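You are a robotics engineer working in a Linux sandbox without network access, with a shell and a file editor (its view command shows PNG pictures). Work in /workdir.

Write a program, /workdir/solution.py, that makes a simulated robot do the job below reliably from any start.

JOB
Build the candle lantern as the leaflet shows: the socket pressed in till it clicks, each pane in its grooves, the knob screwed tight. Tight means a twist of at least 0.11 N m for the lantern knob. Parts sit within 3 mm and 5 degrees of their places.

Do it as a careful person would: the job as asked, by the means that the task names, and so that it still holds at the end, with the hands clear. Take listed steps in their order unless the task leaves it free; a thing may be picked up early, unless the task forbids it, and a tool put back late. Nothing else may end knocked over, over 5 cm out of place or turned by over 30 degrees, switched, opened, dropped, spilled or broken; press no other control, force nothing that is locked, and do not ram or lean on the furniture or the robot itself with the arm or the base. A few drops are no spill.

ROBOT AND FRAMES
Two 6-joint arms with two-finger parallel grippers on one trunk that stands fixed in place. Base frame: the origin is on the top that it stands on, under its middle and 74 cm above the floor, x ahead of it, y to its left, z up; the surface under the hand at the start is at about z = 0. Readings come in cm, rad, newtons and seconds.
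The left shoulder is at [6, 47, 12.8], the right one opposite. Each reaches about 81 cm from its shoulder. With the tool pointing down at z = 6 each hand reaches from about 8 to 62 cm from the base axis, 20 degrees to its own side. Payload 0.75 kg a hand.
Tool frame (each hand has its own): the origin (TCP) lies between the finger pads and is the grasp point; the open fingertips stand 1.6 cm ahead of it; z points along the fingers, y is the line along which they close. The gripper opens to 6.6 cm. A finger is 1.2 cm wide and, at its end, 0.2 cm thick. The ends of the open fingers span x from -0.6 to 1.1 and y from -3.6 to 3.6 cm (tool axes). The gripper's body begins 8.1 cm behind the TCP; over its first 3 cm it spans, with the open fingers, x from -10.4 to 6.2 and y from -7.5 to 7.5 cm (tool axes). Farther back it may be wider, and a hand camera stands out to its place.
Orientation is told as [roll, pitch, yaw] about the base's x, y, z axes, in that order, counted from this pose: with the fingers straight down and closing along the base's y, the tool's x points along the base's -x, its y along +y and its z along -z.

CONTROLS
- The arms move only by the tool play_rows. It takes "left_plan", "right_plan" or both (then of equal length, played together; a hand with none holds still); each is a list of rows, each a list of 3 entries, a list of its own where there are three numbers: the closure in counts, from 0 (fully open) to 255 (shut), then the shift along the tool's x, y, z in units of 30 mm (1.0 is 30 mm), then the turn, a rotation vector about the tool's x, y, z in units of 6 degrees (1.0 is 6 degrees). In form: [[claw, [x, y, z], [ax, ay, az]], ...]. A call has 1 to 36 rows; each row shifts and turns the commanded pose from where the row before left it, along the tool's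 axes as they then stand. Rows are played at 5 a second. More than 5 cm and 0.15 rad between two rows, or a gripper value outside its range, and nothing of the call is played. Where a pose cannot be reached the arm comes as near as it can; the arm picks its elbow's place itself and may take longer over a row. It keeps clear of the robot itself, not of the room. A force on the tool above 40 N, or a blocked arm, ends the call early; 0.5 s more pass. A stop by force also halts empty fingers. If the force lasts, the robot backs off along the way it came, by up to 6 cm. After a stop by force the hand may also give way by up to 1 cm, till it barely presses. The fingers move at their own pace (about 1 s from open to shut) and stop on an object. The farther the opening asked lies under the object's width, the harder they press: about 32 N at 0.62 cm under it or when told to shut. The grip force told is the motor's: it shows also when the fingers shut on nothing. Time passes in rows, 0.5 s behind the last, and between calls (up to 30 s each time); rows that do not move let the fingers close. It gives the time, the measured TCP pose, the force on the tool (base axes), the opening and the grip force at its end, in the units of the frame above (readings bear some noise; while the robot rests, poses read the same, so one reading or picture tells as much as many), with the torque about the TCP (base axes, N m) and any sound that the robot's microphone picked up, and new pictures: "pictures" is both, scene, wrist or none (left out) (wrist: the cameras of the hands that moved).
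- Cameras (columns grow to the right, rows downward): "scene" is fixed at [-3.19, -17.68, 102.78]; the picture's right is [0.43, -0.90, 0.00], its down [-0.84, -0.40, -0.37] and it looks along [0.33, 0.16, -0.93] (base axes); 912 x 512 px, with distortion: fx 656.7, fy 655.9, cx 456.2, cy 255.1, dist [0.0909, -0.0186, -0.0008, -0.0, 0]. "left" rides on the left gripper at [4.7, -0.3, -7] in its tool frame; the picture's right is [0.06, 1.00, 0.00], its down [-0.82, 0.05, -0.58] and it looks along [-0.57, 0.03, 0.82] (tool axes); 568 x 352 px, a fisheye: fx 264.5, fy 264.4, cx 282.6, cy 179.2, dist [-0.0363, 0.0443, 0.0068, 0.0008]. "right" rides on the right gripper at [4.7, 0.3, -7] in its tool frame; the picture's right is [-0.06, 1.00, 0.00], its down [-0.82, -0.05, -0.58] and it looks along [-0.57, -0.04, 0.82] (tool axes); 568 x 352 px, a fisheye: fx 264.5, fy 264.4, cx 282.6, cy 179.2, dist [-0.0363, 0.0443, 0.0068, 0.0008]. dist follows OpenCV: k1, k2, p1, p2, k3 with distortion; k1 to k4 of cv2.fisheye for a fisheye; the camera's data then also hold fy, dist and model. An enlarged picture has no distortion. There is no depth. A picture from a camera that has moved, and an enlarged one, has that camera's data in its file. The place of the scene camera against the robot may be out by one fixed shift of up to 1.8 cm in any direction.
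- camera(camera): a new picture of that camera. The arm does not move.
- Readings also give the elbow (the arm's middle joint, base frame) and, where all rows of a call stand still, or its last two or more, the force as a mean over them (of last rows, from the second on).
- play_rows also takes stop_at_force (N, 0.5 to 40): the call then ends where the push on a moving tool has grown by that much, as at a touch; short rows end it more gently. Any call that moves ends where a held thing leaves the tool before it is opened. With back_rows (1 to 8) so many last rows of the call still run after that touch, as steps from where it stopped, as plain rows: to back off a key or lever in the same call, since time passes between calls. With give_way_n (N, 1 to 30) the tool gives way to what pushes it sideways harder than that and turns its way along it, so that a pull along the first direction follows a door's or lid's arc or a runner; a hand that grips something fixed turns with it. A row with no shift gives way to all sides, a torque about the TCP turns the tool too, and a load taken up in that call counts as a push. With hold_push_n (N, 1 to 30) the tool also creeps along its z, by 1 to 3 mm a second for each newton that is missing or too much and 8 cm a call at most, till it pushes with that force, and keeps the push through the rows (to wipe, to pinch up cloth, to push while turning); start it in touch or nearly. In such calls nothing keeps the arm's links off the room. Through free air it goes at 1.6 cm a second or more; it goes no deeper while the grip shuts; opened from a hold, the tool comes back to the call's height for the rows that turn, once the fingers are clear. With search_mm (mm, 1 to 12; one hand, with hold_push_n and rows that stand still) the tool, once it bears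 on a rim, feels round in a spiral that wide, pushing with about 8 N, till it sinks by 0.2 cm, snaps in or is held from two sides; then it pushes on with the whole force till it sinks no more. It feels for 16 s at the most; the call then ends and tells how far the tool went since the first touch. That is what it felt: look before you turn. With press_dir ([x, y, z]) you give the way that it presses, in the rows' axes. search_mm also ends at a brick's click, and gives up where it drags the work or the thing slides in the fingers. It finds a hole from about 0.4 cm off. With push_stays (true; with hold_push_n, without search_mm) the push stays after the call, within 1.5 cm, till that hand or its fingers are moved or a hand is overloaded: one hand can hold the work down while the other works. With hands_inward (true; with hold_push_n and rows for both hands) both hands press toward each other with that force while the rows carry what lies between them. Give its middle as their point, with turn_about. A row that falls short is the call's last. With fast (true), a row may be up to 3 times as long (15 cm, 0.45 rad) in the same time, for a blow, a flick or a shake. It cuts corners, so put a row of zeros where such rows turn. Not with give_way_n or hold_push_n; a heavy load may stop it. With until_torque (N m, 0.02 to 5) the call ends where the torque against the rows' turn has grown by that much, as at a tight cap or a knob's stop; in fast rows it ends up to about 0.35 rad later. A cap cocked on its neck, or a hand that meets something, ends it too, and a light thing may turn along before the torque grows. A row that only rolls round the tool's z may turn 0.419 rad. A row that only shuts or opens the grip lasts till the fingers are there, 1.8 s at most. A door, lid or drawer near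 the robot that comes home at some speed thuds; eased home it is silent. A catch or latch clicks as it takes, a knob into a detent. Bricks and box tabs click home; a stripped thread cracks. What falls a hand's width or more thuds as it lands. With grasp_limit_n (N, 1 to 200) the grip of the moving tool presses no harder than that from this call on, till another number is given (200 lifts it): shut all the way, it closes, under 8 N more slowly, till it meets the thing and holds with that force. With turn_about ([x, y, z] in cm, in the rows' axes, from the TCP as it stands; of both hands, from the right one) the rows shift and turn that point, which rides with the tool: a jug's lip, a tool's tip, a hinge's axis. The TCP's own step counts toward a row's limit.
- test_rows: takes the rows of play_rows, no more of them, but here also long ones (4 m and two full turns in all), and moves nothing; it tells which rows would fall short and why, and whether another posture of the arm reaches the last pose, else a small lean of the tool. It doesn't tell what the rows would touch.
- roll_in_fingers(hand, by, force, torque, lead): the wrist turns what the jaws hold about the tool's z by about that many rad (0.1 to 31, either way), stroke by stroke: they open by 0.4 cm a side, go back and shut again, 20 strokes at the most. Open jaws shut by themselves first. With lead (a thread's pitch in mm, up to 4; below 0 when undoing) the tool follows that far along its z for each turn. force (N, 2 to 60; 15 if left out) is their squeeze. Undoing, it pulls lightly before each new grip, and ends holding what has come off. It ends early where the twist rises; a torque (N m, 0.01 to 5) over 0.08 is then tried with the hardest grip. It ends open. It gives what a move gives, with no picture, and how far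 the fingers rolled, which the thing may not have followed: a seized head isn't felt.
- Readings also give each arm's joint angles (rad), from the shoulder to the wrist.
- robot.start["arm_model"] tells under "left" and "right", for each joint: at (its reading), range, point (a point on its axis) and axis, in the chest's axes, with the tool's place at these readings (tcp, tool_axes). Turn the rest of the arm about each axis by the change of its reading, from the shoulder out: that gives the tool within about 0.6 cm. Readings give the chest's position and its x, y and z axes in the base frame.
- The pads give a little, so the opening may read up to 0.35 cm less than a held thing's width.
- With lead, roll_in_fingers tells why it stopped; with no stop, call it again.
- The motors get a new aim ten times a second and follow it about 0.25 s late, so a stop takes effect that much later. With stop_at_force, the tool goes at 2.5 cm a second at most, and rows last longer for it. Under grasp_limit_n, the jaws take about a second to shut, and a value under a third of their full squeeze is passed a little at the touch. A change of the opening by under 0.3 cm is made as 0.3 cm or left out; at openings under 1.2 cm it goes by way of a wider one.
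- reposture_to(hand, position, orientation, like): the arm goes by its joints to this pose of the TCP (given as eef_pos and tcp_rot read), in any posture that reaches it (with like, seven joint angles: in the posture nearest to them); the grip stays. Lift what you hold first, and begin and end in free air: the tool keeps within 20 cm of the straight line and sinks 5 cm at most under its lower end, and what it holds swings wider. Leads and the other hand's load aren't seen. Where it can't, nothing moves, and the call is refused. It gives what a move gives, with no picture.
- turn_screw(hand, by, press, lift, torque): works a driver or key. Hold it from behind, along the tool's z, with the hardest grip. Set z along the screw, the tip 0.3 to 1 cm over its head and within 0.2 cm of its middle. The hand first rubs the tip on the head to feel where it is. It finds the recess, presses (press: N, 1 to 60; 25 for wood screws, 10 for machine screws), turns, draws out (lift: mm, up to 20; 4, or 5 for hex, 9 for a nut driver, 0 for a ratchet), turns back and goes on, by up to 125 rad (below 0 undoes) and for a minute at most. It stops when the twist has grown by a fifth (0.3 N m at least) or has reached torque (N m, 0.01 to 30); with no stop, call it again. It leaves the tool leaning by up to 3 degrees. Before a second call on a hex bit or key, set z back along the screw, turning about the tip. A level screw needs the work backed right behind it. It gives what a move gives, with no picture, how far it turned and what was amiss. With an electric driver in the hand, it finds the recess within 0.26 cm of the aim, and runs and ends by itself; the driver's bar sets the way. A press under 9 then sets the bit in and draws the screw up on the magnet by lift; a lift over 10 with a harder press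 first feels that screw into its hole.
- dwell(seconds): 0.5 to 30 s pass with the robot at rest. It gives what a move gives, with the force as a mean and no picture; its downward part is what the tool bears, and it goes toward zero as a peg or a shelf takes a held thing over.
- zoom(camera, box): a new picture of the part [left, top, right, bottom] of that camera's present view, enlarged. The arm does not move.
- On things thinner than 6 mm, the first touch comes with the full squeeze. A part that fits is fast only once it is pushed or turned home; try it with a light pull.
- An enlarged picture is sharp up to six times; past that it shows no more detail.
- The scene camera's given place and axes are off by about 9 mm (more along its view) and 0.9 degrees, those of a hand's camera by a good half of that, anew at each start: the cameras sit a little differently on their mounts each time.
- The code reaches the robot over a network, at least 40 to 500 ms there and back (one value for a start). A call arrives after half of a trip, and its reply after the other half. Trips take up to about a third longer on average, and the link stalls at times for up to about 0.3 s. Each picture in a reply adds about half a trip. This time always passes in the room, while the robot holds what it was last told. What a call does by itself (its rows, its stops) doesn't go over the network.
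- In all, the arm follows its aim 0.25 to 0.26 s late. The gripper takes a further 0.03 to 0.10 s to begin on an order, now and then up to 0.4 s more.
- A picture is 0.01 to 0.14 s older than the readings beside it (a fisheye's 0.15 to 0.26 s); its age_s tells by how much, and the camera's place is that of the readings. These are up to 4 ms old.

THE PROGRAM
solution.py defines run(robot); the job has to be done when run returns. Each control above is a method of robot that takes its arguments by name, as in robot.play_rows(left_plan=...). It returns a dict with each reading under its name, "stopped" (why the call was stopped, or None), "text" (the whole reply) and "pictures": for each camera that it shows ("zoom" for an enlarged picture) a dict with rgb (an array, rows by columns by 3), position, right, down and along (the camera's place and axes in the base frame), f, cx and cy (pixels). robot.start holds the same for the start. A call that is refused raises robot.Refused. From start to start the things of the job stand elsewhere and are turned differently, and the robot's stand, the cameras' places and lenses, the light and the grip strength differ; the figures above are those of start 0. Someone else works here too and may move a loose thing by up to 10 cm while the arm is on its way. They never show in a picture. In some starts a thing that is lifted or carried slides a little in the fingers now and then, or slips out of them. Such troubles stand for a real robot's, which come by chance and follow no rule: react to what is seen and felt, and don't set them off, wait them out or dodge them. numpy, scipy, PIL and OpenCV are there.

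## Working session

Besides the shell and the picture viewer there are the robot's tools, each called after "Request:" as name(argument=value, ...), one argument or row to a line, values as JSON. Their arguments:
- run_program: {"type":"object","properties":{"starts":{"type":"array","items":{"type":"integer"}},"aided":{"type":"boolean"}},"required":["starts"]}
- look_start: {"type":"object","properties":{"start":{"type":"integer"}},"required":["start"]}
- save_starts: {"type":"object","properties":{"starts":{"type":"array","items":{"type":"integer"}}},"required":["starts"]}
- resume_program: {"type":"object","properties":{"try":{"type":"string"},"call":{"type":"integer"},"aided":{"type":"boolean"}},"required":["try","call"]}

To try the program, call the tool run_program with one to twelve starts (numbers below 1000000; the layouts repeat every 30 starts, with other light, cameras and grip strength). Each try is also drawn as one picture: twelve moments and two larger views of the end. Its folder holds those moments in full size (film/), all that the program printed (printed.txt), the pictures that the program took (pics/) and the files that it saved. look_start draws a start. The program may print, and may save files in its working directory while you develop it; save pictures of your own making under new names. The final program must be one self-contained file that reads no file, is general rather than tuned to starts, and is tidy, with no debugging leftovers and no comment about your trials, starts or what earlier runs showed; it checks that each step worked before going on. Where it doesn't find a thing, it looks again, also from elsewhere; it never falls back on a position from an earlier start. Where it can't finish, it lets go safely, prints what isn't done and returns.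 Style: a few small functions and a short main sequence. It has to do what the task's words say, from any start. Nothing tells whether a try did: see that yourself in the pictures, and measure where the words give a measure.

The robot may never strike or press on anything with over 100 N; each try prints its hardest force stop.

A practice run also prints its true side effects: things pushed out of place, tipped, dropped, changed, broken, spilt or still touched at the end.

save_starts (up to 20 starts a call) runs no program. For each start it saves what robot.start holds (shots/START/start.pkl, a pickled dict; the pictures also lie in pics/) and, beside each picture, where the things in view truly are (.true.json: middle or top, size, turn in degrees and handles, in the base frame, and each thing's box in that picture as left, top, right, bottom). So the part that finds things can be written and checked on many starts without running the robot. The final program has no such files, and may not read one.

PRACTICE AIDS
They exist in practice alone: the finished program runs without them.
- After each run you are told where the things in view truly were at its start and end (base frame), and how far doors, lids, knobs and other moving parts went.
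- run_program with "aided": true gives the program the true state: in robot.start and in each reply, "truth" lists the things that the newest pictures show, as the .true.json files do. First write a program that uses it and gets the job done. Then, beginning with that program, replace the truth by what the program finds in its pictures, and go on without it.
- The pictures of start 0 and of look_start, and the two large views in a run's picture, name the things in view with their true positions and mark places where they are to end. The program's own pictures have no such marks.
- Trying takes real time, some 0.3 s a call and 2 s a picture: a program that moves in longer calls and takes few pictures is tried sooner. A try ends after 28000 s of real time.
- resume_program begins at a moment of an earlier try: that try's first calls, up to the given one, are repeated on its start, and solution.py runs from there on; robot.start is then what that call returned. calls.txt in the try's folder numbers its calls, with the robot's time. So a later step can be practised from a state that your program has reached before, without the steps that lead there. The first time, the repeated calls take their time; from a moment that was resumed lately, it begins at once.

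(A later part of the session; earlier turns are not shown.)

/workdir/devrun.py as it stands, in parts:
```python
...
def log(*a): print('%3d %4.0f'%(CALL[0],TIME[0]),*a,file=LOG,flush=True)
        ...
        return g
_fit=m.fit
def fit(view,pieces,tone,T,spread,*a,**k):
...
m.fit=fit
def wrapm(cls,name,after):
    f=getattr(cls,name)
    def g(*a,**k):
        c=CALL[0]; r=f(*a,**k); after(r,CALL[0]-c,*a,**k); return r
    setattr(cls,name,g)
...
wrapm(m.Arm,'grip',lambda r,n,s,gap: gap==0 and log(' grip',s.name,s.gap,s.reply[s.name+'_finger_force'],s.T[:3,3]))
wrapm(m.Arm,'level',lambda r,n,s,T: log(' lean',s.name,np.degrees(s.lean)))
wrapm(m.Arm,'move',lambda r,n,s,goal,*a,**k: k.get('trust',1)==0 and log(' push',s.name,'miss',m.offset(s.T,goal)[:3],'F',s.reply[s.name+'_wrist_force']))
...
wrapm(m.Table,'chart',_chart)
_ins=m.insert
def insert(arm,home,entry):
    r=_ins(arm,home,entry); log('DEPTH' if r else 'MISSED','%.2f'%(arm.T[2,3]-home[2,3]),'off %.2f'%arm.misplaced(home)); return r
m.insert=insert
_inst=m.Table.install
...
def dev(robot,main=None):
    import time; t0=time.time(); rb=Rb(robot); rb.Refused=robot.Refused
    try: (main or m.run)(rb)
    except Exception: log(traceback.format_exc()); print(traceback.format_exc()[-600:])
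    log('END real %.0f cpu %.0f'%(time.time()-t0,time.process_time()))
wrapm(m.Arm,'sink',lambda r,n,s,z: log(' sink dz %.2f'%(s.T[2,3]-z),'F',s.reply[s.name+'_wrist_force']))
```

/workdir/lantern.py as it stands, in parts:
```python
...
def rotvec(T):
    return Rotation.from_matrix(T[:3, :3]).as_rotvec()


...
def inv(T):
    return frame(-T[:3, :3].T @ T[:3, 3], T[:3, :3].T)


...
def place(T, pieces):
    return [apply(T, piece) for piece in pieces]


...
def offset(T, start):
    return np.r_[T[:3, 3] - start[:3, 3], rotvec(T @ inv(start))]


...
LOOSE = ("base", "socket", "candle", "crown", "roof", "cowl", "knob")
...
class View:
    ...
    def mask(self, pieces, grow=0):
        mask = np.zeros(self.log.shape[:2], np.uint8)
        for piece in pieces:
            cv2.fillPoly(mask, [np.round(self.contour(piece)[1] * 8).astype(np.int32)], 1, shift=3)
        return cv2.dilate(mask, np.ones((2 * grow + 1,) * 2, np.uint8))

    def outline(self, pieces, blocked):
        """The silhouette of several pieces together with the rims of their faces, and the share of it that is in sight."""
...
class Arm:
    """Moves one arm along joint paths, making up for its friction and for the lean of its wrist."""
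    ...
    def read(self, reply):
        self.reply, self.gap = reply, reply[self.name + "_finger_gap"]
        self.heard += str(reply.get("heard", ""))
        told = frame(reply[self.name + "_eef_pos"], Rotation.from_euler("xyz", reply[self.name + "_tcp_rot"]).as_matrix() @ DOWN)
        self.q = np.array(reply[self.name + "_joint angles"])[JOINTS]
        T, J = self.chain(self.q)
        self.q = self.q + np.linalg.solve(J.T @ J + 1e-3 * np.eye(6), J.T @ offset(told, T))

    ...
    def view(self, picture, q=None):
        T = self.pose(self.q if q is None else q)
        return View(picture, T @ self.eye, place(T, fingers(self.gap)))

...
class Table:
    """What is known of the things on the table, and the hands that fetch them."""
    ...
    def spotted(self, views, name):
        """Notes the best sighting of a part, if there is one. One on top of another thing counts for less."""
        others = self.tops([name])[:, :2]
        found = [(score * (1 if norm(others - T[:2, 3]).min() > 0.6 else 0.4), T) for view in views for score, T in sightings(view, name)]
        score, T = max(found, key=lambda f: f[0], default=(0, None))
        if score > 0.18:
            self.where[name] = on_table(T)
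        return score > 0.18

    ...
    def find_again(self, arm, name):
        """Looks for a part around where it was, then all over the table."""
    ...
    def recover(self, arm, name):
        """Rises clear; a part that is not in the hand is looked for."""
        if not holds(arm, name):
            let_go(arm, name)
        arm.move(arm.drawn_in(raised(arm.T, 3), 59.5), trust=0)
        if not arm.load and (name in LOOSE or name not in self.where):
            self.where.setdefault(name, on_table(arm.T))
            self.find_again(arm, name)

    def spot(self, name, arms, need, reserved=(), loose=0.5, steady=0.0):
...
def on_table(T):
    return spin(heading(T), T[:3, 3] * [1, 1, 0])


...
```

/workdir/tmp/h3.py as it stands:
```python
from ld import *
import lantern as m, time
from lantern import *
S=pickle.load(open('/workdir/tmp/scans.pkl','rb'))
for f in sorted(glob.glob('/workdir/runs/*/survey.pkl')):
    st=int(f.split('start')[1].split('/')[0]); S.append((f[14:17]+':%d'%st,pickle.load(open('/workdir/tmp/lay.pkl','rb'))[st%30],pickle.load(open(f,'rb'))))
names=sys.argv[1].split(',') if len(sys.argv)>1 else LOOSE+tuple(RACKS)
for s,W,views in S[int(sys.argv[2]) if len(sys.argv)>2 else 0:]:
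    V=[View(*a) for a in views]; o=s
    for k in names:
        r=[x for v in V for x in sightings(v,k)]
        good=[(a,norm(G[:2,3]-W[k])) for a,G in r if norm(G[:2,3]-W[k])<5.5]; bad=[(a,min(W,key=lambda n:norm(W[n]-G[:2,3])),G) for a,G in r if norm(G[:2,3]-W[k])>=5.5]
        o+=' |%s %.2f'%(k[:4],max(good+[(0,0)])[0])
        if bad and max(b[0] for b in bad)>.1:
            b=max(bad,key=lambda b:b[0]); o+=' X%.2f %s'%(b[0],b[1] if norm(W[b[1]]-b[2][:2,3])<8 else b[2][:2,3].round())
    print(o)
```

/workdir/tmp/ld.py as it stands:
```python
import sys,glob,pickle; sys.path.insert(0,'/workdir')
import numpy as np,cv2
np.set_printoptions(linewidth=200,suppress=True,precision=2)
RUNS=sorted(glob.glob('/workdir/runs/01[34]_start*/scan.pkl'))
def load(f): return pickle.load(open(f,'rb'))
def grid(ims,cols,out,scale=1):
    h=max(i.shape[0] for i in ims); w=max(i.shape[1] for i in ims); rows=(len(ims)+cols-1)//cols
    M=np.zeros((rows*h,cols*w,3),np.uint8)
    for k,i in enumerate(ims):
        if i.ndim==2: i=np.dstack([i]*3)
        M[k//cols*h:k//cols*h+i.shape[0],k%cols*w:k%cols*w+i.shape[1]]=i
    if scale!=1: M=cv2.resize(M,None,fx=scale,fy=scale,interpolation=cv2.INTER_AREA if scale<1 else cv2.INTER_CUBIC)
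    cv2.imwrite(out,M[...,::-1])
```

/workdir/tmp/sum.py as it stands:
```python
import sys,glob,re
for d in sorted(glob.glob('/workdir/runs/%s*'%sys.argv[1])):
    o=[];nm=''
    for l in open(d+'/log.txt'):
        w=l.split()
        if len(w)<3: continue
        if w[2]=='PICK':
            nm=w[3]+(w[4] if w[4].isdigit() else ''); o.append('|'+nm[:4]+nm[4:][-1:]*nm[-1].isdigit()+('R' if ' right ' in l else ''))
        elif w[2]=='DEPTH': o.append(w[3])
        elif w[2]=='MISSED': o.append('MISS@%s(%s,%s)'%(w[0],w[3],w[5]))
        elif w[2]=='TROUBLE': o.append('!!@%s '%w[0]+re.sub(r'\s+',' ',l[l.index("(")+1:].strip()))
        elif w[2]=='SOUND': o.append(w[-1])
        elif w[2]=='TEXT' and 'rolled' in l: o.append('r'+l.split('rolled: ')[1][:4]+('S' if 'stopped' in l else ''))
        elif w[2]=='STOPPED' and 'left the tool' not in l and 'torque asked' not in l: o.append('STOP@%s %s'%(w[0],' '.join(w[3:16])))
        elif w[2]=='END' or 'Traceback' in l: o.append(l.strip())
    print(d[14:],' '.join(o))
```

```bash
cd /workdir && python - <<'E'
s=open('lantern.py').read()
a='''        if not arm.load and (name in LOOSE or name not in self.where):
            self.where.setdefault(name, on_table(arm.T))
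            self.find_again(arm, name)
'''
b='''        if not arm.load and name in LOOSE:
            self.where.setdefault(name, on_table(arm.T))
            self.find_again(arm, name)
        elif not arm.load and name not in self.where:
            self.where[name] = self.source[1]
'''
assert a in s; open('lantern.py','w').write(s.replace(a,b))
s=open('devrun.py').read()
s=s.replace('''_ins=m.insert
def insert(arm,home,entry):
    r=_ins(arm,home,entry);''','''_ins=m.Table.insert
def insert(s,arm,name,home,entry):
    r=_ins(s,arm,name,home,entry);''').replace("m.insert=insert","m.Table.insert=insert")
s=s.replace("lambda r,n,s,T: log(' lean'","lambda r,n,s,T,*a,**k: log(' lean'")
s=s.replace('''wrapm(m.Arm,'sink',lambda r,n,s,z: log(' sink dz %.2f'%(s.T[2,3]-z),'F',s.reply[s.name+'_wrist_force']))''','''_sink=m.Arm.sink
def sink(s,z):
    T=s.T; t0=np.array(s.reply[s.name+'_torque']); _sink(s,z)
    log(' sink dz %.2f'%(s.T[2,3]-z),'F',s.reply[s.name+'_wrist_force'],'turn',1000*m.rotvec(m.inv(T)@s.T),'tq',(np.array(s.reply[s.name+'_torque'])-t0)@T[:3,:3])
m.Arm.sink=sink
wrapm(m.Table,'lies_flat',lambda r,n,s,arm,name,seat: log('FLAT',name,r))
BREAK=[False]
_screw=m.screw
def screw(arm):
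    _screw(arm)
    if BREAK[0]:
        for tq in (.11,.14,.17,.2):
            r=arm.robot.roll_in_fingers(hand=arm.name,by=-.5,force=15,torque=tq,lead=-1); log('BREAK',tq,r['fingers rolled'],r['stopped'])
            if not r['stopped']: break
        for k in range(2): r=arm.robot.roll_in_fingers(hand=arm.name,by=3,force=15,torque=.16,lead=1); log('RETIGHT',r['fingers rolled'],r['stopped'])
        arm.read(r); arm.aim=arm.q
m.screw=screw''')
# log only the chosen fit of a multi-start
i=s.index("_fit=m.fit"); j=s.index("def wrapm")
s=s[:i]+'''_fit=m.fit; _best=m.best_fit
def record(fr,view,pieces,tone,T,spread,a,k,G,match,seen):
    who=fr.f_code.co_name
    N[0]+=1; d=m.offset(G,T); nm=fr.f_locals.get('name','')
    log('fit#%d'%N[0],who,nm,'p',G[:3,3],'d',d[:3],np.degrees(d[3:]),'match %.2f seen %.2f f %.0f'%(match,seen,view.picture['f']))
    im=(255*(view.picture['rgb']/255.)**.65).astype(np.uint8)
    for u in view.outline(m.place(G,pieces),view.mask(view.hidden+list(k.get('hidden',())),4))[1][::2]: cv2.circle(im,tuple((u*8).round().astype(int)),8,(255,0,0),-1,cv2.LINE_AA,3)
    cv2.putText(im,'%d %s %s'%(N[0],who,nm),(5,20),0,.7,(255,255,0),2); cv2.imwrite('ov/%03d.jpg'%N[0],im[...,::-1],[1,92])
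    pickle.dump((who,nm,CALL[0],{x:y for x,y in view.picture.items() if x!='rgb'},cv2.imencode('.png',view.picture['rgb'])[1],view.camera,view.hidden,pieces,tone,T,spread,a,k,G),open('ov/%03d.pkl'%N[0],'wb'))
def fit(view,pieces,tone,T,spread,*a,**k):
    r=_fit(view,pieces,tone,T,spread,*a,**k); fr=sys._getframe(1)
    if fr.f_code.co_name not in('sightings','best_fit','<listcomp>'): record(fr,view,pieces,tone,T,spread,a,k,*r)
    return r
def best_fit(view,pieces,tone,guesses,spread,**k):
    r=_best(view,pieces,tone,guesses,spread,**k); record(sys._getframe(1),view,pieces,tone,guesses[0],spread,(),k,*r); return r
m.fit=fit; m.best_fit=best_fit
'''+s[j:]
open('devrun.py','w').write(s)
s=open('tmp/sum.py').read()
s=s.replace("        elif w[2]=='SOUND'","        elif w[2]=='FLAT': o.append('flat' if w[-1]=='True' else 'NOTFLAT')\n        elif w[2]=='BREAK': o.append('B'+w[3])\n        elif w[2]=='SOUND'")
open('tmp/sum.py','w').write(s)
E
cat > solution.py <<'E'
from devrun import dev, BREAK
def run(robot):
    BREAK[0] = True
    dev(robot)
E
cd tmp && timeout 560 python h3.py 2>&1 | cut -c1-220; df -h /workdir | tail -1
```

```text
35 |base 0.70 |sock 0.82 X0.17 panes |cand 0.93 |crow 0.69 |roof 0.63 X0.11 [  8. -53.] |cowl 0.99 X0.33 panes |knob 0.64 X0.22 socket |post 0.74 |pane 0.49
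37 |base 0.80 |sock 0.70 X0.21 [36. 18.] |cand 0.67 |crow 0.73 |roof 0.77 X0.13 [ 12. -44.] |cowl 0.95 X0.21 [40. -3.] |knob 0.74 X0.26 panes |post 0.66 |pane 0.71 X0.18 panes
50 |base 0.83 |sock 0.69 X0.16 cowl |cand 0.73 X0.11 [49. -8.] |crow 0.71 |roof 0.84 X0.13 [ 1. -2.] |cowl 0.90 X0.28 cowl |knob 0.52 X0.24 panes |post 0.74 |pane 0.53 X0.11 cowl
51 |base 0.81 |sock 0.67 X0.33 panes |cand 0.79 |crow 0.58 |roof 0.78 |cowl 0.98 X0.26 [41.  9.] |knob 0.64 X0.24 panes |post 0.76 |pane 0.63
52 |base 0.79 |sock 0.47 X0.25 panes |cand 0.71 X0.14 [44.  1.] |crow 0.83 |roof 0.90 X0.17 [ 13. -48.] |cowl 0.97 X0.32 [34.  2.] |knob 0.64 X0.19 panes |post 0.54 |pane 0.74
54 |base 0.86 |sock 0.73 X0.19 candle |cand 0.95 |crow 0.77 |roof 0.73 X0.13 [ -4. -68.] |cowl 0.48 X0.23 panes |knob 0.65 X0.25 panes |post 0.75 X0.23 posts |pane 0.60
55 |base 0.87 |sock 0.62 X0.19 [36.  2.] |cand 0.90 X0.19 [45.  1.] |crow 0.68 |roof 0.74 X0.11 [  7. -43.] |cowl 0.73 X0.32 [36.  2.] |knob 0.72 X0.29 socket |post 0.74 |pane 0.80 X0.19 panes
028:60 |base 0.89 |sock 0.84 X0.22 panes |cand 0.95 |crow 0.85 |roof 0.80 X0.14 [  8. -43.] |cowl 0.92 X0.22 [39. 17.] |knob 0.88 X0.19 panes |post 0.82 |pane 0.61
028:61 |base 0.89 |sock 0.77 X0.15 panes |cand 0.80 |crow 0.83 |roof 0.67 X0.13 [-10. -64.] |cowl 0.78 X0.24 [40.  3.] |knob 0.75 X0.11 panes |post 0.73 |pane 0.76
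028:62 |base 0.82 |sock 0.69 X0.12 [28. 44.] |cand 0.62 |crow 0.76 |roof 0.83 X0.20 [ 12. -48.] |cowl 0.95 X0.21 [33. 12.] |knob 0.68 X0.18 panes |post 0.60 |pane 0.67
034:61 |base 0.86 |sock 0.76 X0.22 [43.  2.] |cand 0.78 |crow 0.81 |roof 0.68 X0.10 [ 10. -51.] |cowl 0.82 X0.22 [40.  3.] |knob 0.73 X0.13 panes |post 0.77 |pane 0.75
034:62 |base 0.84 |sock 0.72 X0.27 [33. 11.] |cand 0.62 |crow 0.74 |roof 0.86 X0.22 [ 12. -48.] |cowl 0.95 X0.21 [33. 12.] |knob 0.69 X0.17 panes |post 0.62 |pane 0.68
034:63 |base 0.88 |sock 0.81 X0.26 panes |cand 0.97 X0.16 [ 46. -25.] |crow 0.73 |roof 0.67 X0.15 [ 11. -48.] |cowl 0.96 X0.22 [36. 16.] |knob 0.62 X0.23 panes |post 0.73 |pane 0.63
034:64 |base 0.85 |sock 0.53 X0.25 panes |cand 0.76 X0.28 [57. 51.] |crow 0.63 |roof 0.86 X0.17 [-0. -0.] |cowl 0.88 X0.29 candle |knob 0.67 X0.33 panes |post 0.72 X0.21 posts |pane 0.66
034:65 |base 0.89 |sock 0.76 X0.19 [39. 12.] |cand 0.79 |crow 0.81 |roof 0.70 X0.15 [ 11. -49.] |cowl 0.94 X0.21 [40. 12.] |knob 0.71 X0.17 socket |post 0.74 |pane 0.66
034:66 |base 0.89 |sock 0.84 X0.23 panes |cand 0.62 X0.11 [47.  9.] |crow 0.78 |roof 0.89 X0.13 [ 12. -47.] |cowl 0.95 X0.17 [34. 12.] |knob 0.62 X0.21 panes |post 0.68 |pane 0.66
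034:67 |base 0.88 |sock 0.78 X0.24 [39. -3.] |cand 0.65 X0.16 [ 55. -40.] |crow 0.79 |roof 0.84 X0.15 [-10. -65.] |cowl 0.95 X0.25 [39. -4.] |knob 0.78 X0.22 socket |post 0.75 |pane 0.68
034:68 |base 0.88 |sock 0.75 X0.25 candle |cand 0.88 X0.19 [50. -9.] |crow 0.72 |roof 0.73 X0.16 [ 12. -46.] |cowl 0.96 X0.24 [33.  2.] |knob 0.69 X0.26 [32.  4.] |post 0.77 |pane 0.79
/dev/vda        252G  3.7G   78G   5% /
```

```bash
cd /workdir && sed -i 's/score > 0.18/score > 0.3/' lantern.py && python -c "import lantern, devrun" && python -m pyflakes lantern.py 2>/dev/null
```

```text
(no output)
```

Request:
run_program(
  starts=[69,70,71,72,73,74,75,76,77,78,79,80],
)

```text
start 69: the program crashed; ended at 0 s after 0 calls; force stops 0; side effects: none; picture: runs/035_start69/film.png
truly, at the start (base frame, cm): lantern base middle [17.4, -5.7, 1.1], turned -42.0 degrees; votive candle middle [14.6, 16.9, 2.9], turned 108.0 degrees; grooved post middle [20.5, 23.9, 5.5], turned 90.0 degrees; amber pane middle [33.5, 23.8, 4.4], turned 0.0 degrees; grooved post middle [20.5, 19.3, 5.5], turned 90.0 degrees; amber pane middle [33.5, 19.4, 4.4], turned 0.0 degrees; grooved post middle [20.5, 14.7, 5.5], turned 90.0 degrees; amber pane middle [33.5, 14.8, 4.4], turned 0.0 degrees; grooved post middle [20.5, 10.1, 5.5], turned 90.0 degrees; amber pane middle [33.5, 10.0, 4.4], turned 0.0 degrees; crown frame middle [34.9, -5.2, 0.9], turned -123.0 degrees; lantern roof middle [24.8, -47.9, 3.4], turned -37.0 degrees; copper cowl middle [35.4, -35.3, 0.8], turned 80.0 degrees; candle socket middle [13.5, 33.3, 1.3], turned -38.0 degrees; lantern knob middle [45.5, -49.1, 1.2], turned 49.0 degrees; lantern leaflet middle [55.4, -10.9, 13.3], turned -91.0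 degrees
truly, at the end (base frame, cm): lantern base middle [17.4, -5.7, 1.1], turned -42.0 degrees; votive candle middle [14.6, 16.9, 2.9], turned 108.0 degrees; grooved post middle [20.5, 23.9, 5.5], turned 90.0 degrees; amber pane middle [33.5, 23.8, 4.4], turned 0.0 degrees; grooved post middle [20.5, 19.3, 5.5], turned 90.0 degrees; amber pane middle [33.5, 19.4, 4.4], turned 0.0 degrees; grooved post middle [20.5, 14.7, 5.5], turned 90.0 degrees; amber pane middle [33.5, 14.8, 4.4], turned 0.0 degrees; grooved post middle [20.5, 10.1, 5.5], turned 90.0 degrees; amber pane middle [33.5, 10.0, 4.4], turned 0.0 degrees; crown frame middle [34.9, -5.2, 0.9], turned -123.0 degrees; lantern roof middle [24.8, -47.9, 3.4], turned -37.0 degrees; copper cowl middle [35.4, -35.3, 0.8], turned 80.0 degrees; candle socket middle [13.5, 33.3, 1.3], turned -38.0 degrees; lantern knob middle [45.5, -49.1, 1.2], turned 49.0 degrees; lantern leaflet middle [55.4, -10.9, 13.3], turned -91.0 degrees
Traceback (most recent call last):
  File "solution.py", line 1, in <module>
    from devrun import dev, BREAK
ModuleNotFoundError: No module named 'devrun'

start 70: the program crashed; ended at 0 s after 0 calls; force stops 0; side effects: none; picture: runs/035_start70/film.png
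truly, at the start (base frame, cm): lantern base middle [21.5, 0.1, 1.1], turned -114.0 degrees; votive candle middle [28.5, 15.0, 2.9], turned 144.0 degrees; grooved post middle [20.5, 33.9, 5.5], turned 90.0 degrees; amber pane middle [33.5, 33.8, 4.4], turned 0.0 degrees; grooved post middle [20.5, 29.3, 5.5], turned 90.0 degrees; amber pane middle [33.5, 29.4, 4.4], turned 0.0 degrees; grooved post middle [20.5, 24.7, 5.5], turned 90.0 degrees; amber pane middle [33.5, 24.8, 4.4], turned 0.0 degrees; grooved post middle [20.5, 20.1, 5.5], turned 90.0 degrees; amber pane middle [33.5, 20.0, 4.4], turned 0.0 degrees; crown frame middle [24.1, -24.0, 0.9], turned -56.0 degrees; lantern roof middle [26.6, -39.3, 3.4], turned 172.0 degrees; copper cowl middle [37.7, -15.6, 0.8], turned 9.0 degrees; candle socket middle [4.6, 21.8, 1.3], turned -157.0 degrees; lantern knob middle [45.4, -29.8, 1.2], turned 114.0 degrees; lantern leaflet middle [55.0, -1.0, 13.3], turned -90.0 degrees
truly, at the end (base frame, cm): lantern base middle [21.5, 0.1, 1.1], turned -114.0 degrees; votive candle middle [28.5, 15.0, 2.9], turned 144.0 degrees; grooved post middle [20.5, 33.9, 5.5], turned 90.0 degrees; amber pane middle [33.5, 33.8, 4.4], turned 0.0 degrees; grooved post middle [20.5, 29.3, 5.5], turned 90.0 degrees; amber pane middle [33.5, 29.4, 4.4], turned 0.0 degrees; grooved post middle [20.5, 24.7, 5.5], turned 90.0 degrees; amber pane middle [33.5, 24.8, 4.4], turned 0.0 degrees; grooved post middle [20.5, 20.1, 5.5], turned 90.0 degrees; amber pane middle [33.5, 20.0, 4.4], turned 0.0 degrees; crown frame middle [24.1, -24.0, 0.9], turned -56.0 degrees; lantern roof middle [26.6, -39.3, 3.4], turned 172.0 degrees; copper cowl middle [37.7, -15.6, 0.8], turned 9.0 degrees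; candle socket middle [4.6, 21.8, 1.3], turned -157.0 degrees; lantern knob middle [45.4, -29.8, 1.2], turned 114.0 degrees; lantern leaflet middle [55.0, -1.0, 13.3], turned -90.0 degrees
Traceback (most recent call last):
  File "solution.py", line 1, in <module>
    from devrun import dev, BREAK
ModuleNotFoundError: No module named 'devrun'

start 71: the program crashed; ended at 0 s after 0 calls; force stops 0; side effects: none; picture: runs/035_start71/film.png
truly, at the start (base frame, cm): lantern base middle [20.0, 0.3, 1.1], turned -169.0 degrees; votive candle middle [10.4, 25.6, 2.9], turned -3.0 degrees; grooved post middle [20.5, 38.9, 5.5], turned 90.0 degrees; amber pane middle [33.5, 38.8, 4.4], turned 0.0 degrees; grooved post middle [20.5, 34.3, 5.5], turned 90.0 degrees; amber pane middle [33.5, 34.4, 4.4], turned 0.0 degrees; grooved post middle [20.5, 29.7, 5.5], turned 90.0 degrees; amber pane middle [33.5, 29.8, 4.4], turned 0.0 degrees; grooved post middle [20.5, 25.1, 5.5], turned 90.0 degrees; amber pane middle [33.5, 25.0, 4.4], turned 0.0 degrees; crown frame middle [25.9, -20.0, 0.9], turned -4.0 degrees; lantern roof middle [6.5, -30.4, 3.4], turned 165.0 degrees; copper cowl middle [32.5, -36.3, 0.8], turned -6.0 degrees; candle socket middle [27.1, 13.0, 1.3], turned -44.0 degrees; lantern knob middle [38.2, -15.8, 1.2], turned -109.0 degrees; lantern leaflet middle [55.0, -7.3, 13.3], turned -82.0 degrees
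truly, at the end (base frame, cm): lantern base middle [20.0, 0.3, 1.1], turned -169.0 degrees; votive candle middle [10.4, 25.6, 2.9], turned -3.0 degrees; grooved post middle [20.5, 38.9, 5.5], turned 90.0 degrees; amber pane middle [33.5, 38.8, 4.4], turned 0.0 degrees; grooved post middle [20.5, 34.3, 5.5], turned 90.0 degrees; amber pane middle [33.5, 34.4, 4.4], turned 0.0 degrees; grooved post middle [20.5, 29.7, 5.5], turned 90.0 degrees; amber pane middle [33.5, 29.8, 4.4], turned 0.0 degrees; grooved post middle [20.5, 25.1, 5.5], turned 90.0 degrees; amber pane middle [33.5, 25.0, 4.4], turned 0.0 degrees; crown frame middle [25.9, -20.0, 0.9], turned -4.0 degrees; lantern roof middle [6.5, -30.4, 3.4], turned 165.0 degrees; copper cowl middle [32.5, -36.3, 0.8], turned -6.0 degrees; candle socket middle [27.1, 13.0, 1.3], turned -44.0 degrees; lantern knob middle [38.2, -15.8, 1.2], turned -109.0 degrees; lantern leaflet middle [55.0, -7.3, 13.3], turned -82.0 degrees
Traceback (most recent call last):
  File "solution.py", line 1, in <module>
    from devrun import dev, BREAK
ModuleNotFoundError: No module named 'devrun'

start 72: the program crashed; ended at 0 s after 0 calls; force stops 0; side effects: none; picture: runs/035_start72/film.png
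truly, at the start (base frame, cm): lantern base middle [27.3, -4.8, 1.1], turned -102.0 degrees; votive candle middle [-1.1, 24.4, 2.9], turned 35.0 degrees; grooved post middle [20.5, 28.9, 5.5], turned 90.0 degrees; amber pane middle [33.5, 28.8, 4.4], turned 0.0 degrees; grooved post middle [20.5, 24.3, 5.5], turned 90.0 degrees; amber pane middle [33.5, 24.4, 4.4], turned 0.0 degrees; grooved post middle [20.5, 19.7, 5.5], turned 90.0 degrees; amber pane middle [33.5, 19.8, 4.4], turned 0.0 degrees; grooved post middle [20.5, 15.1, 5.5], turned 90.0 degrees; amber pane middle [33.5, 15.0, 4.4], turned 0.0 degrees; crown frame middle [9.3, -20.2, 0.9], turned 115.0 degrees; lantern roof middle [31.6, -42.4, 3.4], turned 125.0 degrees; copper cowl middle [30.8, -23.3, 0.8], turned 5.0 degrees; candle socket middle [23.0, -18.1, 1.3], turned -12.0 degrees; lantern knob middle [38.6, -9.5, 1.2], turned -89.0 degrees; lantern leaflet middle [53.2, -14.5, 13.3], turned -93.0 degrees
truly, at the end (base frame, cm): lantern base middle [27.3, -4.8, 1.1], turned -102.0 degrees; votive candle middle [-1.1, 24.4, 2.9], turned 35.0 degrees; grooved post middle [20.5, 28.9, 5.5], turned 90.0 degrees; amber pane middle [33.5, 28.8, 4.4], turned 0.0 degrees; grooved post middle [20.5, 24.3, 5.5], turned 90.0 degrees; amber pane middle [33.5, 24.4, 4.4], turned 0.0 degrees; grooved post middle [20.5, 19.7, 5.5], turned 90.0 degrees; amber pane middle [33.5, 19.8, 4.4], turned 0.0 degrees; grooved post middle [20.5, 15.1, 5.5], turned 90.0 degrees; amber pane middle [33.5, 15.0, 4.4], turned 0.0 degrees; crown frame middle [9.3, -20.2, 0.9], turned 115.0 degrees; lantern roof middle [31.6, -42.4, 3.4], turned 125.0 degrees; copper cowl middle [30.8, -23.3, 0.8], turned 5.0 degrees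; candle socket middle [23.0, -18.1, 1.3], turned -12.0 degrees; lantern knob middle [38.6, -9.5, 1.2], turned -89.0 degrees; lantern leaflet middle [53.2, -14.5, 13.3], turned -93.0 degrees
Traceback (most recent call last):
  File "solution.py", line 1, in <module>
    from devrun import dev, BREAK
ModuleNotFoundError: No module named 'devrun'

start 73: the program crashed; ended at 0 s after 0 calls; force stops 0; side effects: none; picture: runs/035_start73/film.png
truly, at the start (base frame, cm): lantern base middle [26.0, -0.5, 1.1], turned 172.0 degrees; votive candle middle [1.2, 34.3, 2.9], turned -82.0 degrees; grooved post middle [20.5, 33.9, 5.5], turned 90.0 degrees; amber pane middle [33.5, 33.8, 4.4], turned 0.0 degrees; grooved post middle [20.5, 29.3, 5.5], turned 90.0 degrees; amber pane middle [33.5, 29.4, 4.4], turned 0.0 degrees; grooved post middle [20.5, 24.7, 5.5], turned 90.0 degrees; amber pane middle [33.5, 24.8, 4.4], turned 0.0 degrees; grooved post middle [20.5, 20.1, 5.5], turned 90.0 degrees; amber pane middle [33.5, 20.0, 4.4], turned 0.0 degrees; crown frame middle [21.2, -18.4, 0.9], turned 4.0 degrees; lantern roof middle [23.3, -36.5, 3.4], turned 37.0 degrees; copper cowl middle [37.9, -20.0, 0.8], turned 178.0 degrees; candle socket middle [25.6, 13.6, 1.3], turned -158.0 degrees; lantern knob middle [32.5, -14.2, 1.2], turned -76.0 degrees; lantern leaflet middle [55.4, 4.8, 13.3], turned -85.0 degrees
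truly, at the end (base frame, cm): lantern base middle [26.0, -0.5, 1.1], turned 172.0 degrees; votive candle middle [1.2, 34.3, 2.9], turned -82.0 degrees; grooved post middle [20.5, 33.9, 5.5], turned 90.0 degrees; amber pane middle [33.5, 33.8, 4.4], turned 0.0 degrees; grooved post middle [20.5, 29.3, 5.5], turned 90.0 degrees; amber pane middle [33.5, 29.4, 4.4], turned 0.0 degrees; grooved post middle [20.5, 24.7, 5.5], turned 90.0 degrees; amber pane middle [33.5, 24.8, 4.4], turned 0.0 degrees; grooved post middle [20.5, 20.1, 5.5], turned 90.0 degrees; amber pane middle [33.5, 20.0, 4.4], turned 0.0 degrees; crown frame middle [21.2, -18.4, 0.9], turned 4.0 degrees; lantern roof middle [23.3, -36.5, 3.4], turned 37.0 degrees; copper cowl middle [37.9, -20.0, 0.8], turned 178.0 degrees; candle socket middle [25.6, 13.6, 1.3], turned -158.0 degrees; lantern knob middle [32.5, -14.2, 1.2], turned -76.0 degrees; lantern leaflet middle [55.4, 4.8, 13.3], turned -85.0 degrees
Traceback (most recent call last):
  File "solution.py", line 1, in <module>
    from devrun import dev, BREAK
ModuleNotFoundError: No module named 'devrun'

start 74: the program crashed; ended at 0 s after 0 calls; force stops 0; side effects: none; picture: runs/035_start74/film.png
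truly, at the start (base frame, cm): lantern base middle [36.1, -4.8, 1.1], turned -104.0 degrees; votive candle middle [16.4, -3.7, 2.9], turned -146.0 degrees; grooved post middle [25.5, 23.9, 5.5], turned 90.0 degrees; amber pane middle [38.5, 23.8, 4.4], turned 0.0 degrees; grooved post middle [25.5, 19.3, 5.5], turned 90.0 degrees; amber pane middle [38.5, 19.4, 4.4], turned 0.0 degrees; grooved post middle [25.5, 14.7, 5.5], turned 90.0 degrees; amber pane middle [38.5, 14.8, 4.4], turned 0.0 degrees; grooved post middle [25.5, 10.1, 5.5], turned 90.0 degrees; amber pane middle [38.5, 10.0, 4.4], turned 0.0 degrees; crown frame middle [23.0, -27.1, 0.9], turned 167.0 degrees; lantern roof middle [35.3, -54.5, 3.4], turned 22.0 degrees; copper cowl middle [36.9, -26.3, 0.8], turned -177.0 degrees; candle socket middle [20.6, 29.9, 1.3], turned 91.0 degrees; lantern knob middle [43.7, -16.4, 1.2], turned 167.0 degrees; lantern leaflet middle [62.3, -10.1, 13.3], turned -92.0 degrees
truly, at the end (base frame, cm): lantern base middle [36.1, -4.8, 1.1], turned -104.0 degrees; votive candle middle [16.4, -3.7, 2.9], turned -146.0 degrees; grooved post middle [25.5, 23.9, 5.5], turned 90.0 degrees; amber pane middle [38.5, 23.8, 4.4], turned 0.0 degrees; grooved post middle [25.5, 19.3, 5.5], turned 90.0 degrees; amber pane middle [38.5, 19.4, 4.4], turned 0.0 degrees; grooved post middle [25.5, 14.7, 5.5], turned 90.0 degrees; amber pane middle [38.5, 14.8, 4.4], turned 0.0 degrees; grooved post middle [25.5, 10.1, 5.5], turned 90.0 degrees; amber pane middle [38.5, 10.0, 4.4], turned 0.0 degrees; crown frame middle [23.0, -27.1, 0.9], turned 167.0 degrees; lantern roof middle [35.3, -54.5, 3.4], turned 22.0 degrees; copper cowl middle [36.9, -26.3, 0.8], turned -177.0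 degrees; candle socket middle [20.6, 29.9, 1.3], turned 91.0 degrees; lantern knob middle [43.7, -16.4, 1.2], turned 167.0 degrees; lantern leaflet middle [62.3, -10.1, 13.3], turned -92.0 degrees
Traceback (most recent call last):
  File "solution.py", line 1, in <module>
    from devrun import dev, BREAK
ModuleNotFoundError: No module named 'devrun'

start 75: the program crashed; ended at 0 s after 0 calls; force stops 0; side effects: none; picture: runs/035_start75/film.png
truly, at the start (base frame, cm): lantern base middle [33.4, -7.4, 1.1], turned -67.0 degrees; votive candle middle [20.9, -2.8, 2.9], turned -130.0 degrees; grooved post middle [20.5, 28.9, 5.5], turned 90.0 degrees; amber pane middle [33.5, 28.8, 4.4], turned 0.0 degrees; grooved post middle [20.5, 24.3, 5.5], turned 90.0 degrees; amber pane middle [33.5, 24.4, 4.4], turned 0.0 degrees; grooved post middle [20.5, 19.7, 5.5], turned 90.0 degrees; amber pane middle [33.5, 19.8, 4.4], turned 0.0 degrees; grooved post middle [20.5, 15.1, 5.5], turned 90.0 degrees; amber pane middle [33.5, 15.0, 4.4], turned 0.0 degrees; crown frame middle [8.7, -24.2, 0.9], turned 67.0 degrees; lantern roof middle [39.3, -22.5, 3.4], turned 88.0 degrees; copper cowl middle [52.9, -34.7, 0.8], turned -146.0 degrees; candle socket middle [11.3, 19.7, 1.3], turned 170.0 degrees; lantern knob middle [32.9, -37.0, 1.2], turned -70.0 degrees; lantern leaflet middle [57.7, -7.2, 13.3], turned -91.0 degrees
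truly, at the end (base frame, cm): lantern base middle [33.4, -7.4, 1.1], turned -67.0 degrees; votive candle middle [20.9, -2.8, 2.9], turned -130.0 degrees; grooved post middle [20.5, 28.9, 5.5], turned 90.0 degrees; amber pane middle [33.5, 28.8, 4.4], turned 0.0 degrees; grooved post middle [20.5, 24.3, 5.5], turned 90.0 degrees; amber pane middle [33.5, 24.4, 4.4], turned 0.0 degrees; grooved post middle [20.5, 19.7, 5.5], turned 90.0 degrees; amber pane middle [33.5, 19.8, 4.4], turned 0.0 degrees; grooved post middle [20.5, 15.1, 5.5], turned 90.0 degrees; amber pane middle [33.5, 15.0, 4.4], turned 0.0 degrees; crown frame middle [8.7, -24.2, 0.9], turned 67.0 degrees; lantern roof middle [39.3, -22.5, 3.4], turned 88.0 degrees; copper cowl middle [52.9, -34.7, 0.8], turned -146.0 degrees; candle socket middle [11.3, 19.7, 1.3], turned 170.0 degrees; lantern knob middle [32.9, -37.0, 1.2], turned -70.0 degrees; lantern leaflet middle [57.7, -7.2, 13.3], turned -91.0 degrees
Traceback (most recent call last):
  File "solution.py", line 1, in <module>
    from devrun import dev, BREAK
ModuleNotFoundError: No module named 'devrun'

start 76: the program crashed; ended at 0 s after 0 calls; force stops 0; side effects: none; picture: runs/035_start76/film.png
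truly, at the start (base frame, cm): lantern base middle [34.8, -7.1, 1.1], turned -34.0 degrees; votive candle middle [22.9, -2.3, 2.9], turned 150.0 degrees; grooved post middle [25.5, 33.9, 5.5], turned 90.0 degrees; amber pane middle [38.5, 33.8, 4.4], turned 0.0 degrees; grooved post middle [25.5, 29.3, 5.5], turned 90.0 degrees; amber pane middle [38.5, 29.4, 4.4], turned 0.0 degrees; grooved post middle [25.5, 24.7, 5.5], turned 90.0 degrees; amber pane middle [38.5, 24.8, 4.4], turned 0.0 degrees; grooved post middle [25.5, 20.1, 5.5], turned 90.0 degrees; amber pane middle [38.5, 20.0, 4.4], turned 0.0 degrees; crown frame middle [31.0, -25.3, 0.9], turned -18.0 degrees; lantern roof middle [22.2, -40.3, 3.4], turned 2.0 degrees; copper cowl middle [44.4, -26.4, 0.8], turned 69.0 degrees; candle socket middle [31.0, 9.4, 1.3], turned -83.0 degrees; lantern knob middle [54.7, -34.7, 1.2], turned 169.0 degrees; lantern leaflet middle [61.5, -9.6, 13.3], turned -87.0 degrees
truly, at the end (base frame, cm): lantern base middle [34.8, -7.1, 1.1], turned -34.0 degrees; votive candle middle [22.9, -2.3, 2.9], turned 150.0 degrees; grooved post middle [25.5, 33.9, 5.5], turned 90.0 degrees; amber pane middle [38.5, 33.8, 4.4], turned 0.0 degrees; grooved post middle [25.5, 29.3, 5.5], turned 90.0 degrees; amber pane middle [38.5, 29.4, 4.4], turned 0.0 degrees; grooved post middle [25.5, 24.7, 5.5], turned 90.0 degrees; amber pane middle [38.5, 24.8, 4.4], turned 0.0 degrees; grooved post middle [25.5, 20.1, 5.5], turned 90.0 degrees; amber pane middle [38.5, 20.0, 4.4], turned 0.0 degrees; crown frame middle [31.0, -25.3, 0.9], turned -18.0 degrees; lantern roof middle [22.2, -40.3, 3.4], turned 2.0 degrees; copper cowl middle [44.4, -26.4, 0.8], turned 69.0 degrees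; candle socket middle [31.0, 9.4, 1.3], turned -83.0 degrees; lantern knob middle [54.7, -34.7, 1.2], turned 169.0 degrees; lantern leaflet middle [61.5, -9.6, 13.3], turned -87.0 degrees
Traceback (most recent call last):
  File "solution.py", line 1, in <module>
    from devrun import dev, BREAK
ModuleNotFoundError: No module named 'devrun'

start 77: the program crashed; ended at 0 s after 0 calls; force stops 0; side effects: none; picture: runs/035_start77/film.png
truly, at the start (base frame, cm): lantern base middle [20.0, -11.1, 1.1], turned -61.0 degrees; votive candle middle [39.5, -20.0, 2.9], turned 20.0 degrees; grooved post middle [25.5, 23.9, 5.5], turned 90.0 degrees; amber pane middle [38.5, 23.8, 4.4], turned 0.0 degrees; grooved post middle [25.5, 19.3, 5.5], turned 90.0 degrees; amber pane middle [38.5, 19.4, 4.4], turned 0.0 degrees; grooved post middle [25.5, 14.7, 5.5], turned 90.0 degrees; amber pane middle [38.5, 14.8, 4.4], turned 0.0 degrees; grooved post middle [25.5, 10.1, 5.5], turned 90.0 degrees; amber pane middle [38.5, 10.0, 4.4], turned 0.0 degrees; crown frame middle [18.8, -29.3, 0.9], turned -129.0 degrees; lantern roof middle [45.9, -53.2, 3.4], turned 96.0 degrees; copper cowl middle [43.0, -5.1, 0.8], turned -59.0 degrees; candle socket middle [34.1, -0.6, 1.3], turned -99.0 degrees; lantern knob middle [31.9, -10.6, 1.2], turned -146.0 degrees; lantern leaflet middle [58.5, -18.5, 13.3], turned -90.0 degrees
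truly, at the end (base frame, cm): lantern base middle [20.0, -11.1, 1.1], turned -61.0 degrees; votive candle middle [39.5, -20.0, 2.9], turned 20.0 degrees; grooved post middle [25.5, 23.9, 5.5], turned 90.0 degrees; amber pane middle [38.5, 23.8, 4.4], turned 0.0 degrees; grooved post middle [25.5, 19.3, 5.5], turned 90.0 degrees; amber pane middle [38.5, 19.4, 4.4], turned 0.0 degrees; grooved post middle [25.5, 14.7, 5.5], turned 90.0 degrees; amber pane middle [38.5, 14.8, 4.4], turned 0.0 degrees; grooved post middle [25.5, 10.1, 5.5], turned 90.0 degrees; amber pane middle [38.5, 10.0, 4.4], turned 0.0 degrees; crown frame middle [18.8, -29.3, 0.9], turned -129.0 degrees; lantern roof middle [45.9, -53.2, 3.4], turned 96.0 degrees; copper cowl middle [43.0, -5.1, 0.8], turned -59.0 degrees; candle socket middle [34.1, -0.6, 1.3], turned -99.0 degrees; lantern knob middle [31.9, -10.6, 1.2], turned -146.0 degrees; lantern leaflet middle [58.5, -18.5, 13.3], turned -90.0 degrees
Traceback (most recent call last):
  File "solution.py", line 1, in <module>
    from devrun import dev, BREAK
ModuleNotFoundError: No module named 'devrun'

start 78: the program crashed; ended at 0 s after 0 calls; force stops 0; side effects: none; picture: runs/035_start78/film.png
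truly, at the start (base frame, cm): lantern base middle [25.9, 5.9, 1.1], turned -96.0 degrees; votive candle middle [41.1, -4.2, 2.9], turned 178.0 degrees; grooved post middle [25.5, 33.9, 5.5], turned 90.0 degrees; amber pane middle [38.5, 33.8, 4.4], turned 0.0 degrees; grooved post middle [25.5, 29.3, 5.5], turned 90.0 degrees; amber pane middle [38.5, 29.4, 4.4], turned 0.0 degrees; grooved post middle [25.5, 24.7, 5.5], turned 90.0 degrees; amber pane middle [38.5, 24.8, 4.4], turned 0.0 degrees; grooved post middle [25.5, 20.1, 5.5], turned 90.0 degrees; amber pane middle [38.5, 20.0, 4.4], turned 0.0 degrees; crown frame middle [13.6, -15.1, 0.9], turned 77.0 degrees; lantern roof middle [28.8, -34.0, 3.4], turned -113.0 degrees; copper cowl middle [40.9, -40.4, 0.8], turned 55.0 degrees; candle socket middle [40.6, 2.9, 1.3], turned 167.0 degrees; lantern knob middle [37.2, -13.4, 1.2], turned 141.0 degrees; lantern leaflet middle [58.7, 3.5, 13.3], turned -90.0 degrees
truly, at the end (base frame, cm): lantern base middle [25.9, 5.9, 1.1], turned -96.0 degrees; votive candle middle [41.1, -4.2, 2.9], turned 178.0 degrees; grooved post middle [25.5, 33.9, 5.5], turned 90.0 degrees; amber pane middle [38.5, 33.8, 4.4], turned 0.0 degrees; grooved post middle [25.5, 29.3, 5.5], turned 90.0 degrees; amber pane middle [38.5, 29.4, 4.4], turned 0.0 degrees; grooved post middle [25.5, 24.7, 5.5], turned 90.0 degrees; amber pane middle [38.5, 24.8, 4.4], turned 0.0 degrees; grooved post middle [25.5, 20.1, 5.5], turned 90.0 degrees; amber pane middle [38.5, 20.0, 4.4], turned 0.0 degrees; crown frame middle [13.6, -15.1, 0.9], turned 77.0 degrees; lantern roof middle [28.8, -34.0, 3.4], turned -113.0 degrees; copper cowl middle [40.9, -40.4, 0.8], turned 55.0 degrees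; candle socket middle [40.6, 2.9, 1.3], turned 167.0 degrees; lantern knob middle [37.2, -13.4, 1.2], turned 141.0 degrees; lantern leaflet middle [58.7, 3.5, 13.3], turned -90.0 degrees
Traceback (most recent call last):
  File "solution.py", line 1, in <module>
    from devrun import dev, BREAK
ModuleNotFoundError: No module named 'devrun'

start 79: the program crashed; ended at 0 s after 0 calls; force stops 0; side effects: none; picture: runs/035_start79/film.png
truly, at the start (base frame, cm): lantern base middle [27.4, 6.3, 1.1], turned -64.0 degrees; votive candle middle [37.5, -20.7, 2.9], turned -52.0 degrees; grooved post middle [25.5, 33.9, 5.5], turned 90.0 degrees; amber pane middle [38.5, 33.8, 4.4], turned 0.0 degrees; grooved post middle [25.5, 29.3, 5.5], turned 90.0 degrees; amber pane middle [38.5, 29.4, 4.4], turned 0.0 degrees; grooved post middle [25.5, 24.7, 5.5], turned 90.0 degrees; amber pane middle [38.5, 24.8, 4.4], turned 0.0 degrees; grooved post middle [25.5, 20.1, 5.5], turned 90.0 degrees; amber pane middle [38.5, 20.0, 4.4], turned 0.0 degrees; crown frame middle [19.8, -18.3, 0.9], turned 148.0 degrees; lantern roof middle [24.0, -38.1, 3.4], turned -51.0 degrees; copper cowl middle [57.4, -31.3, 0.8], turned 21.0 degrees; candle socket middle [41.3, -0.6, 1.3], turned -79.0 degrees; lantern knob middle [41.8, -27.8, 1.2], turned 21.0 degrees; lantern leaflet middle [61.1, -2.1, 13.3], turned -85.0 degrees
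truly, at the end (base frame, cm): lantern base middle [27.4, 6.3, 1.1], turned -64.0 degrees; votive candle middle [37.5, -20.7, 2.9], turned -52.0 degrees; grooved post middle [25.5, 33.9, 5.5], turned 90.0 degrees; amber pane middle [38.5, 33.8, 4.4], turned 0.0 degrees; grooved post middle [25.5, 29.3, 5.5], turned 90.0 degrees; amber pane middle [38.5, 29.4, 4.4], turned 0.0 degrees; grooved post middle [25.5, 24.7, 5.5], turned 90.0 degrees; amber pane middle [38.5, 24.8, 4.4], turned 0.0 degrees; grooved post middle [25.5, 20.1, 5.5], turned 90.0 degrees; amber pane middle [38.5, 20.0, 4.4], turned 0.0 degrees; crown frame middle [19.8, -18.3, 0.9], turned 148.0 degrees; lantern roof middle [24.0, -38.1, 3.4], turned -51.0 degrees; copper cowl middle [57.4, -31.3, 0.8], turned 21.0 degrees; candle socket middle [41.3, -0.6, 1.3], turned -79.0 degrees; lantern knob middle [41.8, -27.8, 1.2], turned 21.0 degrees; lantern leaflet middle [61.1, -2.1, 13.3], turned -85.0 degrees
Traceback (most recent call last):
  File "solution.py", line 1, in <module>
    from devrun import dev, BREAK
ModuleNotFoundError: No module named 'devrun'

start 80: the program crashed; ended at 0 s after 0 calls; force stops 0; side effects: none; picture: runs/035_start80/film.png
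truly, at the start (base frame, cm): lantern base middle [25.2, -12.0, 1.1], turned 102.0 degrees; votive candle middle [41.0, -2.8, 2.9], turned 157.0 degrees; grooved post middle [25.5, 28.9, 5.5], turned 90.0 degrees; amber pane middle [38.5, 28.8, 4.4], turned 0.0 degrees; grooved post middle [25.5, 24.3, 5.5], turned 90.0 degrees; amber pane middle [38.5, 24.4, 4.4], turned 0.0 degrees; grooved post middle [25.5, 19.7, 5.5], turned 90.0 degrees; amber pane middle [38.5, 19.8, 4.4], turned 0.0 degrees; grooved post middle [25.5, 15.1, 5.5], turned 90.0 degrees; amber pane middle [38.5, 15.0, 4.4], turned 0.0 degrees; crown frame middle [27.6, -28.1, 0.9], turned -102.0 degrees; lantern roof middle [30.0, -50.5, 3.4], turned 79.0 degrees; copper cowl middle [40.6, 6.3, 0.8], turned 174.0 degrees; candle socket middle [59.4, 22.1, 1.3], turned 16.0 degrees; lantern knob middle [44.8, -31.7, 1.2], turned -41.0 degrees; lantern leaflet middle [60.1, -7.8, 13.3], turned -96.0 degrees
truly, at the end (base frame, cm): lantern base middle [25.2, -12.0, 1.1], turned 102.0 degrees; votive candle middle [41.0, -2.8, 2.9], turned 157.0 degrees; grooved post middle [25.5, 28.9, 5.5], turned 90.0 degrees; amber pane middle [38.5, 28.8, 4.4], turned 0.0 degrees; grooved post middle [25.5, 24.3, 5.5], turned 90.0 degrees; amber pane middle [38.5, 24.4, 4.4], turned 0.0 degrees; grooved post middle [25.5, 19.7, 5.5], turned 90.0 degrees; amber pane middle [38.5, 19.8, 4.4], turned 0.0 degrees; grooved post middle [25.5, 15.1, 5.5], turned 90.0 degrees; amber pane middle [38.5, 15.0, 4.4], turned 0.0 degrees; crown frame middle [27.6, -28.1, 0.9], turned -102.0 degrees; lantern roof middle [30.0, -50.5, 3.4], turned 79.0 degrees; copper cowl middle [40.6, 6.3, 0.8], turned 174.0 degrees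; candle socket middle [59.4, 22.1, 1.3], turned 16.0 degrees; lantern knob middle [44.8, -31.7, 1.2], turned -41.0 degrees; lantern leaflet middle [60.1, -7.8, 13.3], turned -96.0 degrees
Traceback (most recent call last):
  File "solution.py", line 1, in <module>
    from devrun import dev, BREAK
ModuleNotFoundError: No module named 'devrun'
```

```bash
cd /workdir && cat runs/034_start61/solution.py; cat > solution.py <<'E'
import sys; sys.path.insert(0, '/workdir')
from devrun import dev, BREAK
def run(robot):
    BREAK[0] = True
    dev(robot)
E
mkdir -p /tmp/x && cd /tmp/x && python -c "import runpy; runpy.run_path('/workdir/solution.py'); print('ok')"
```

```text
import sys; sys.path.insert(0,'/workdir')
from devrun import dev
def run(robot): dev(robot)
ok
```

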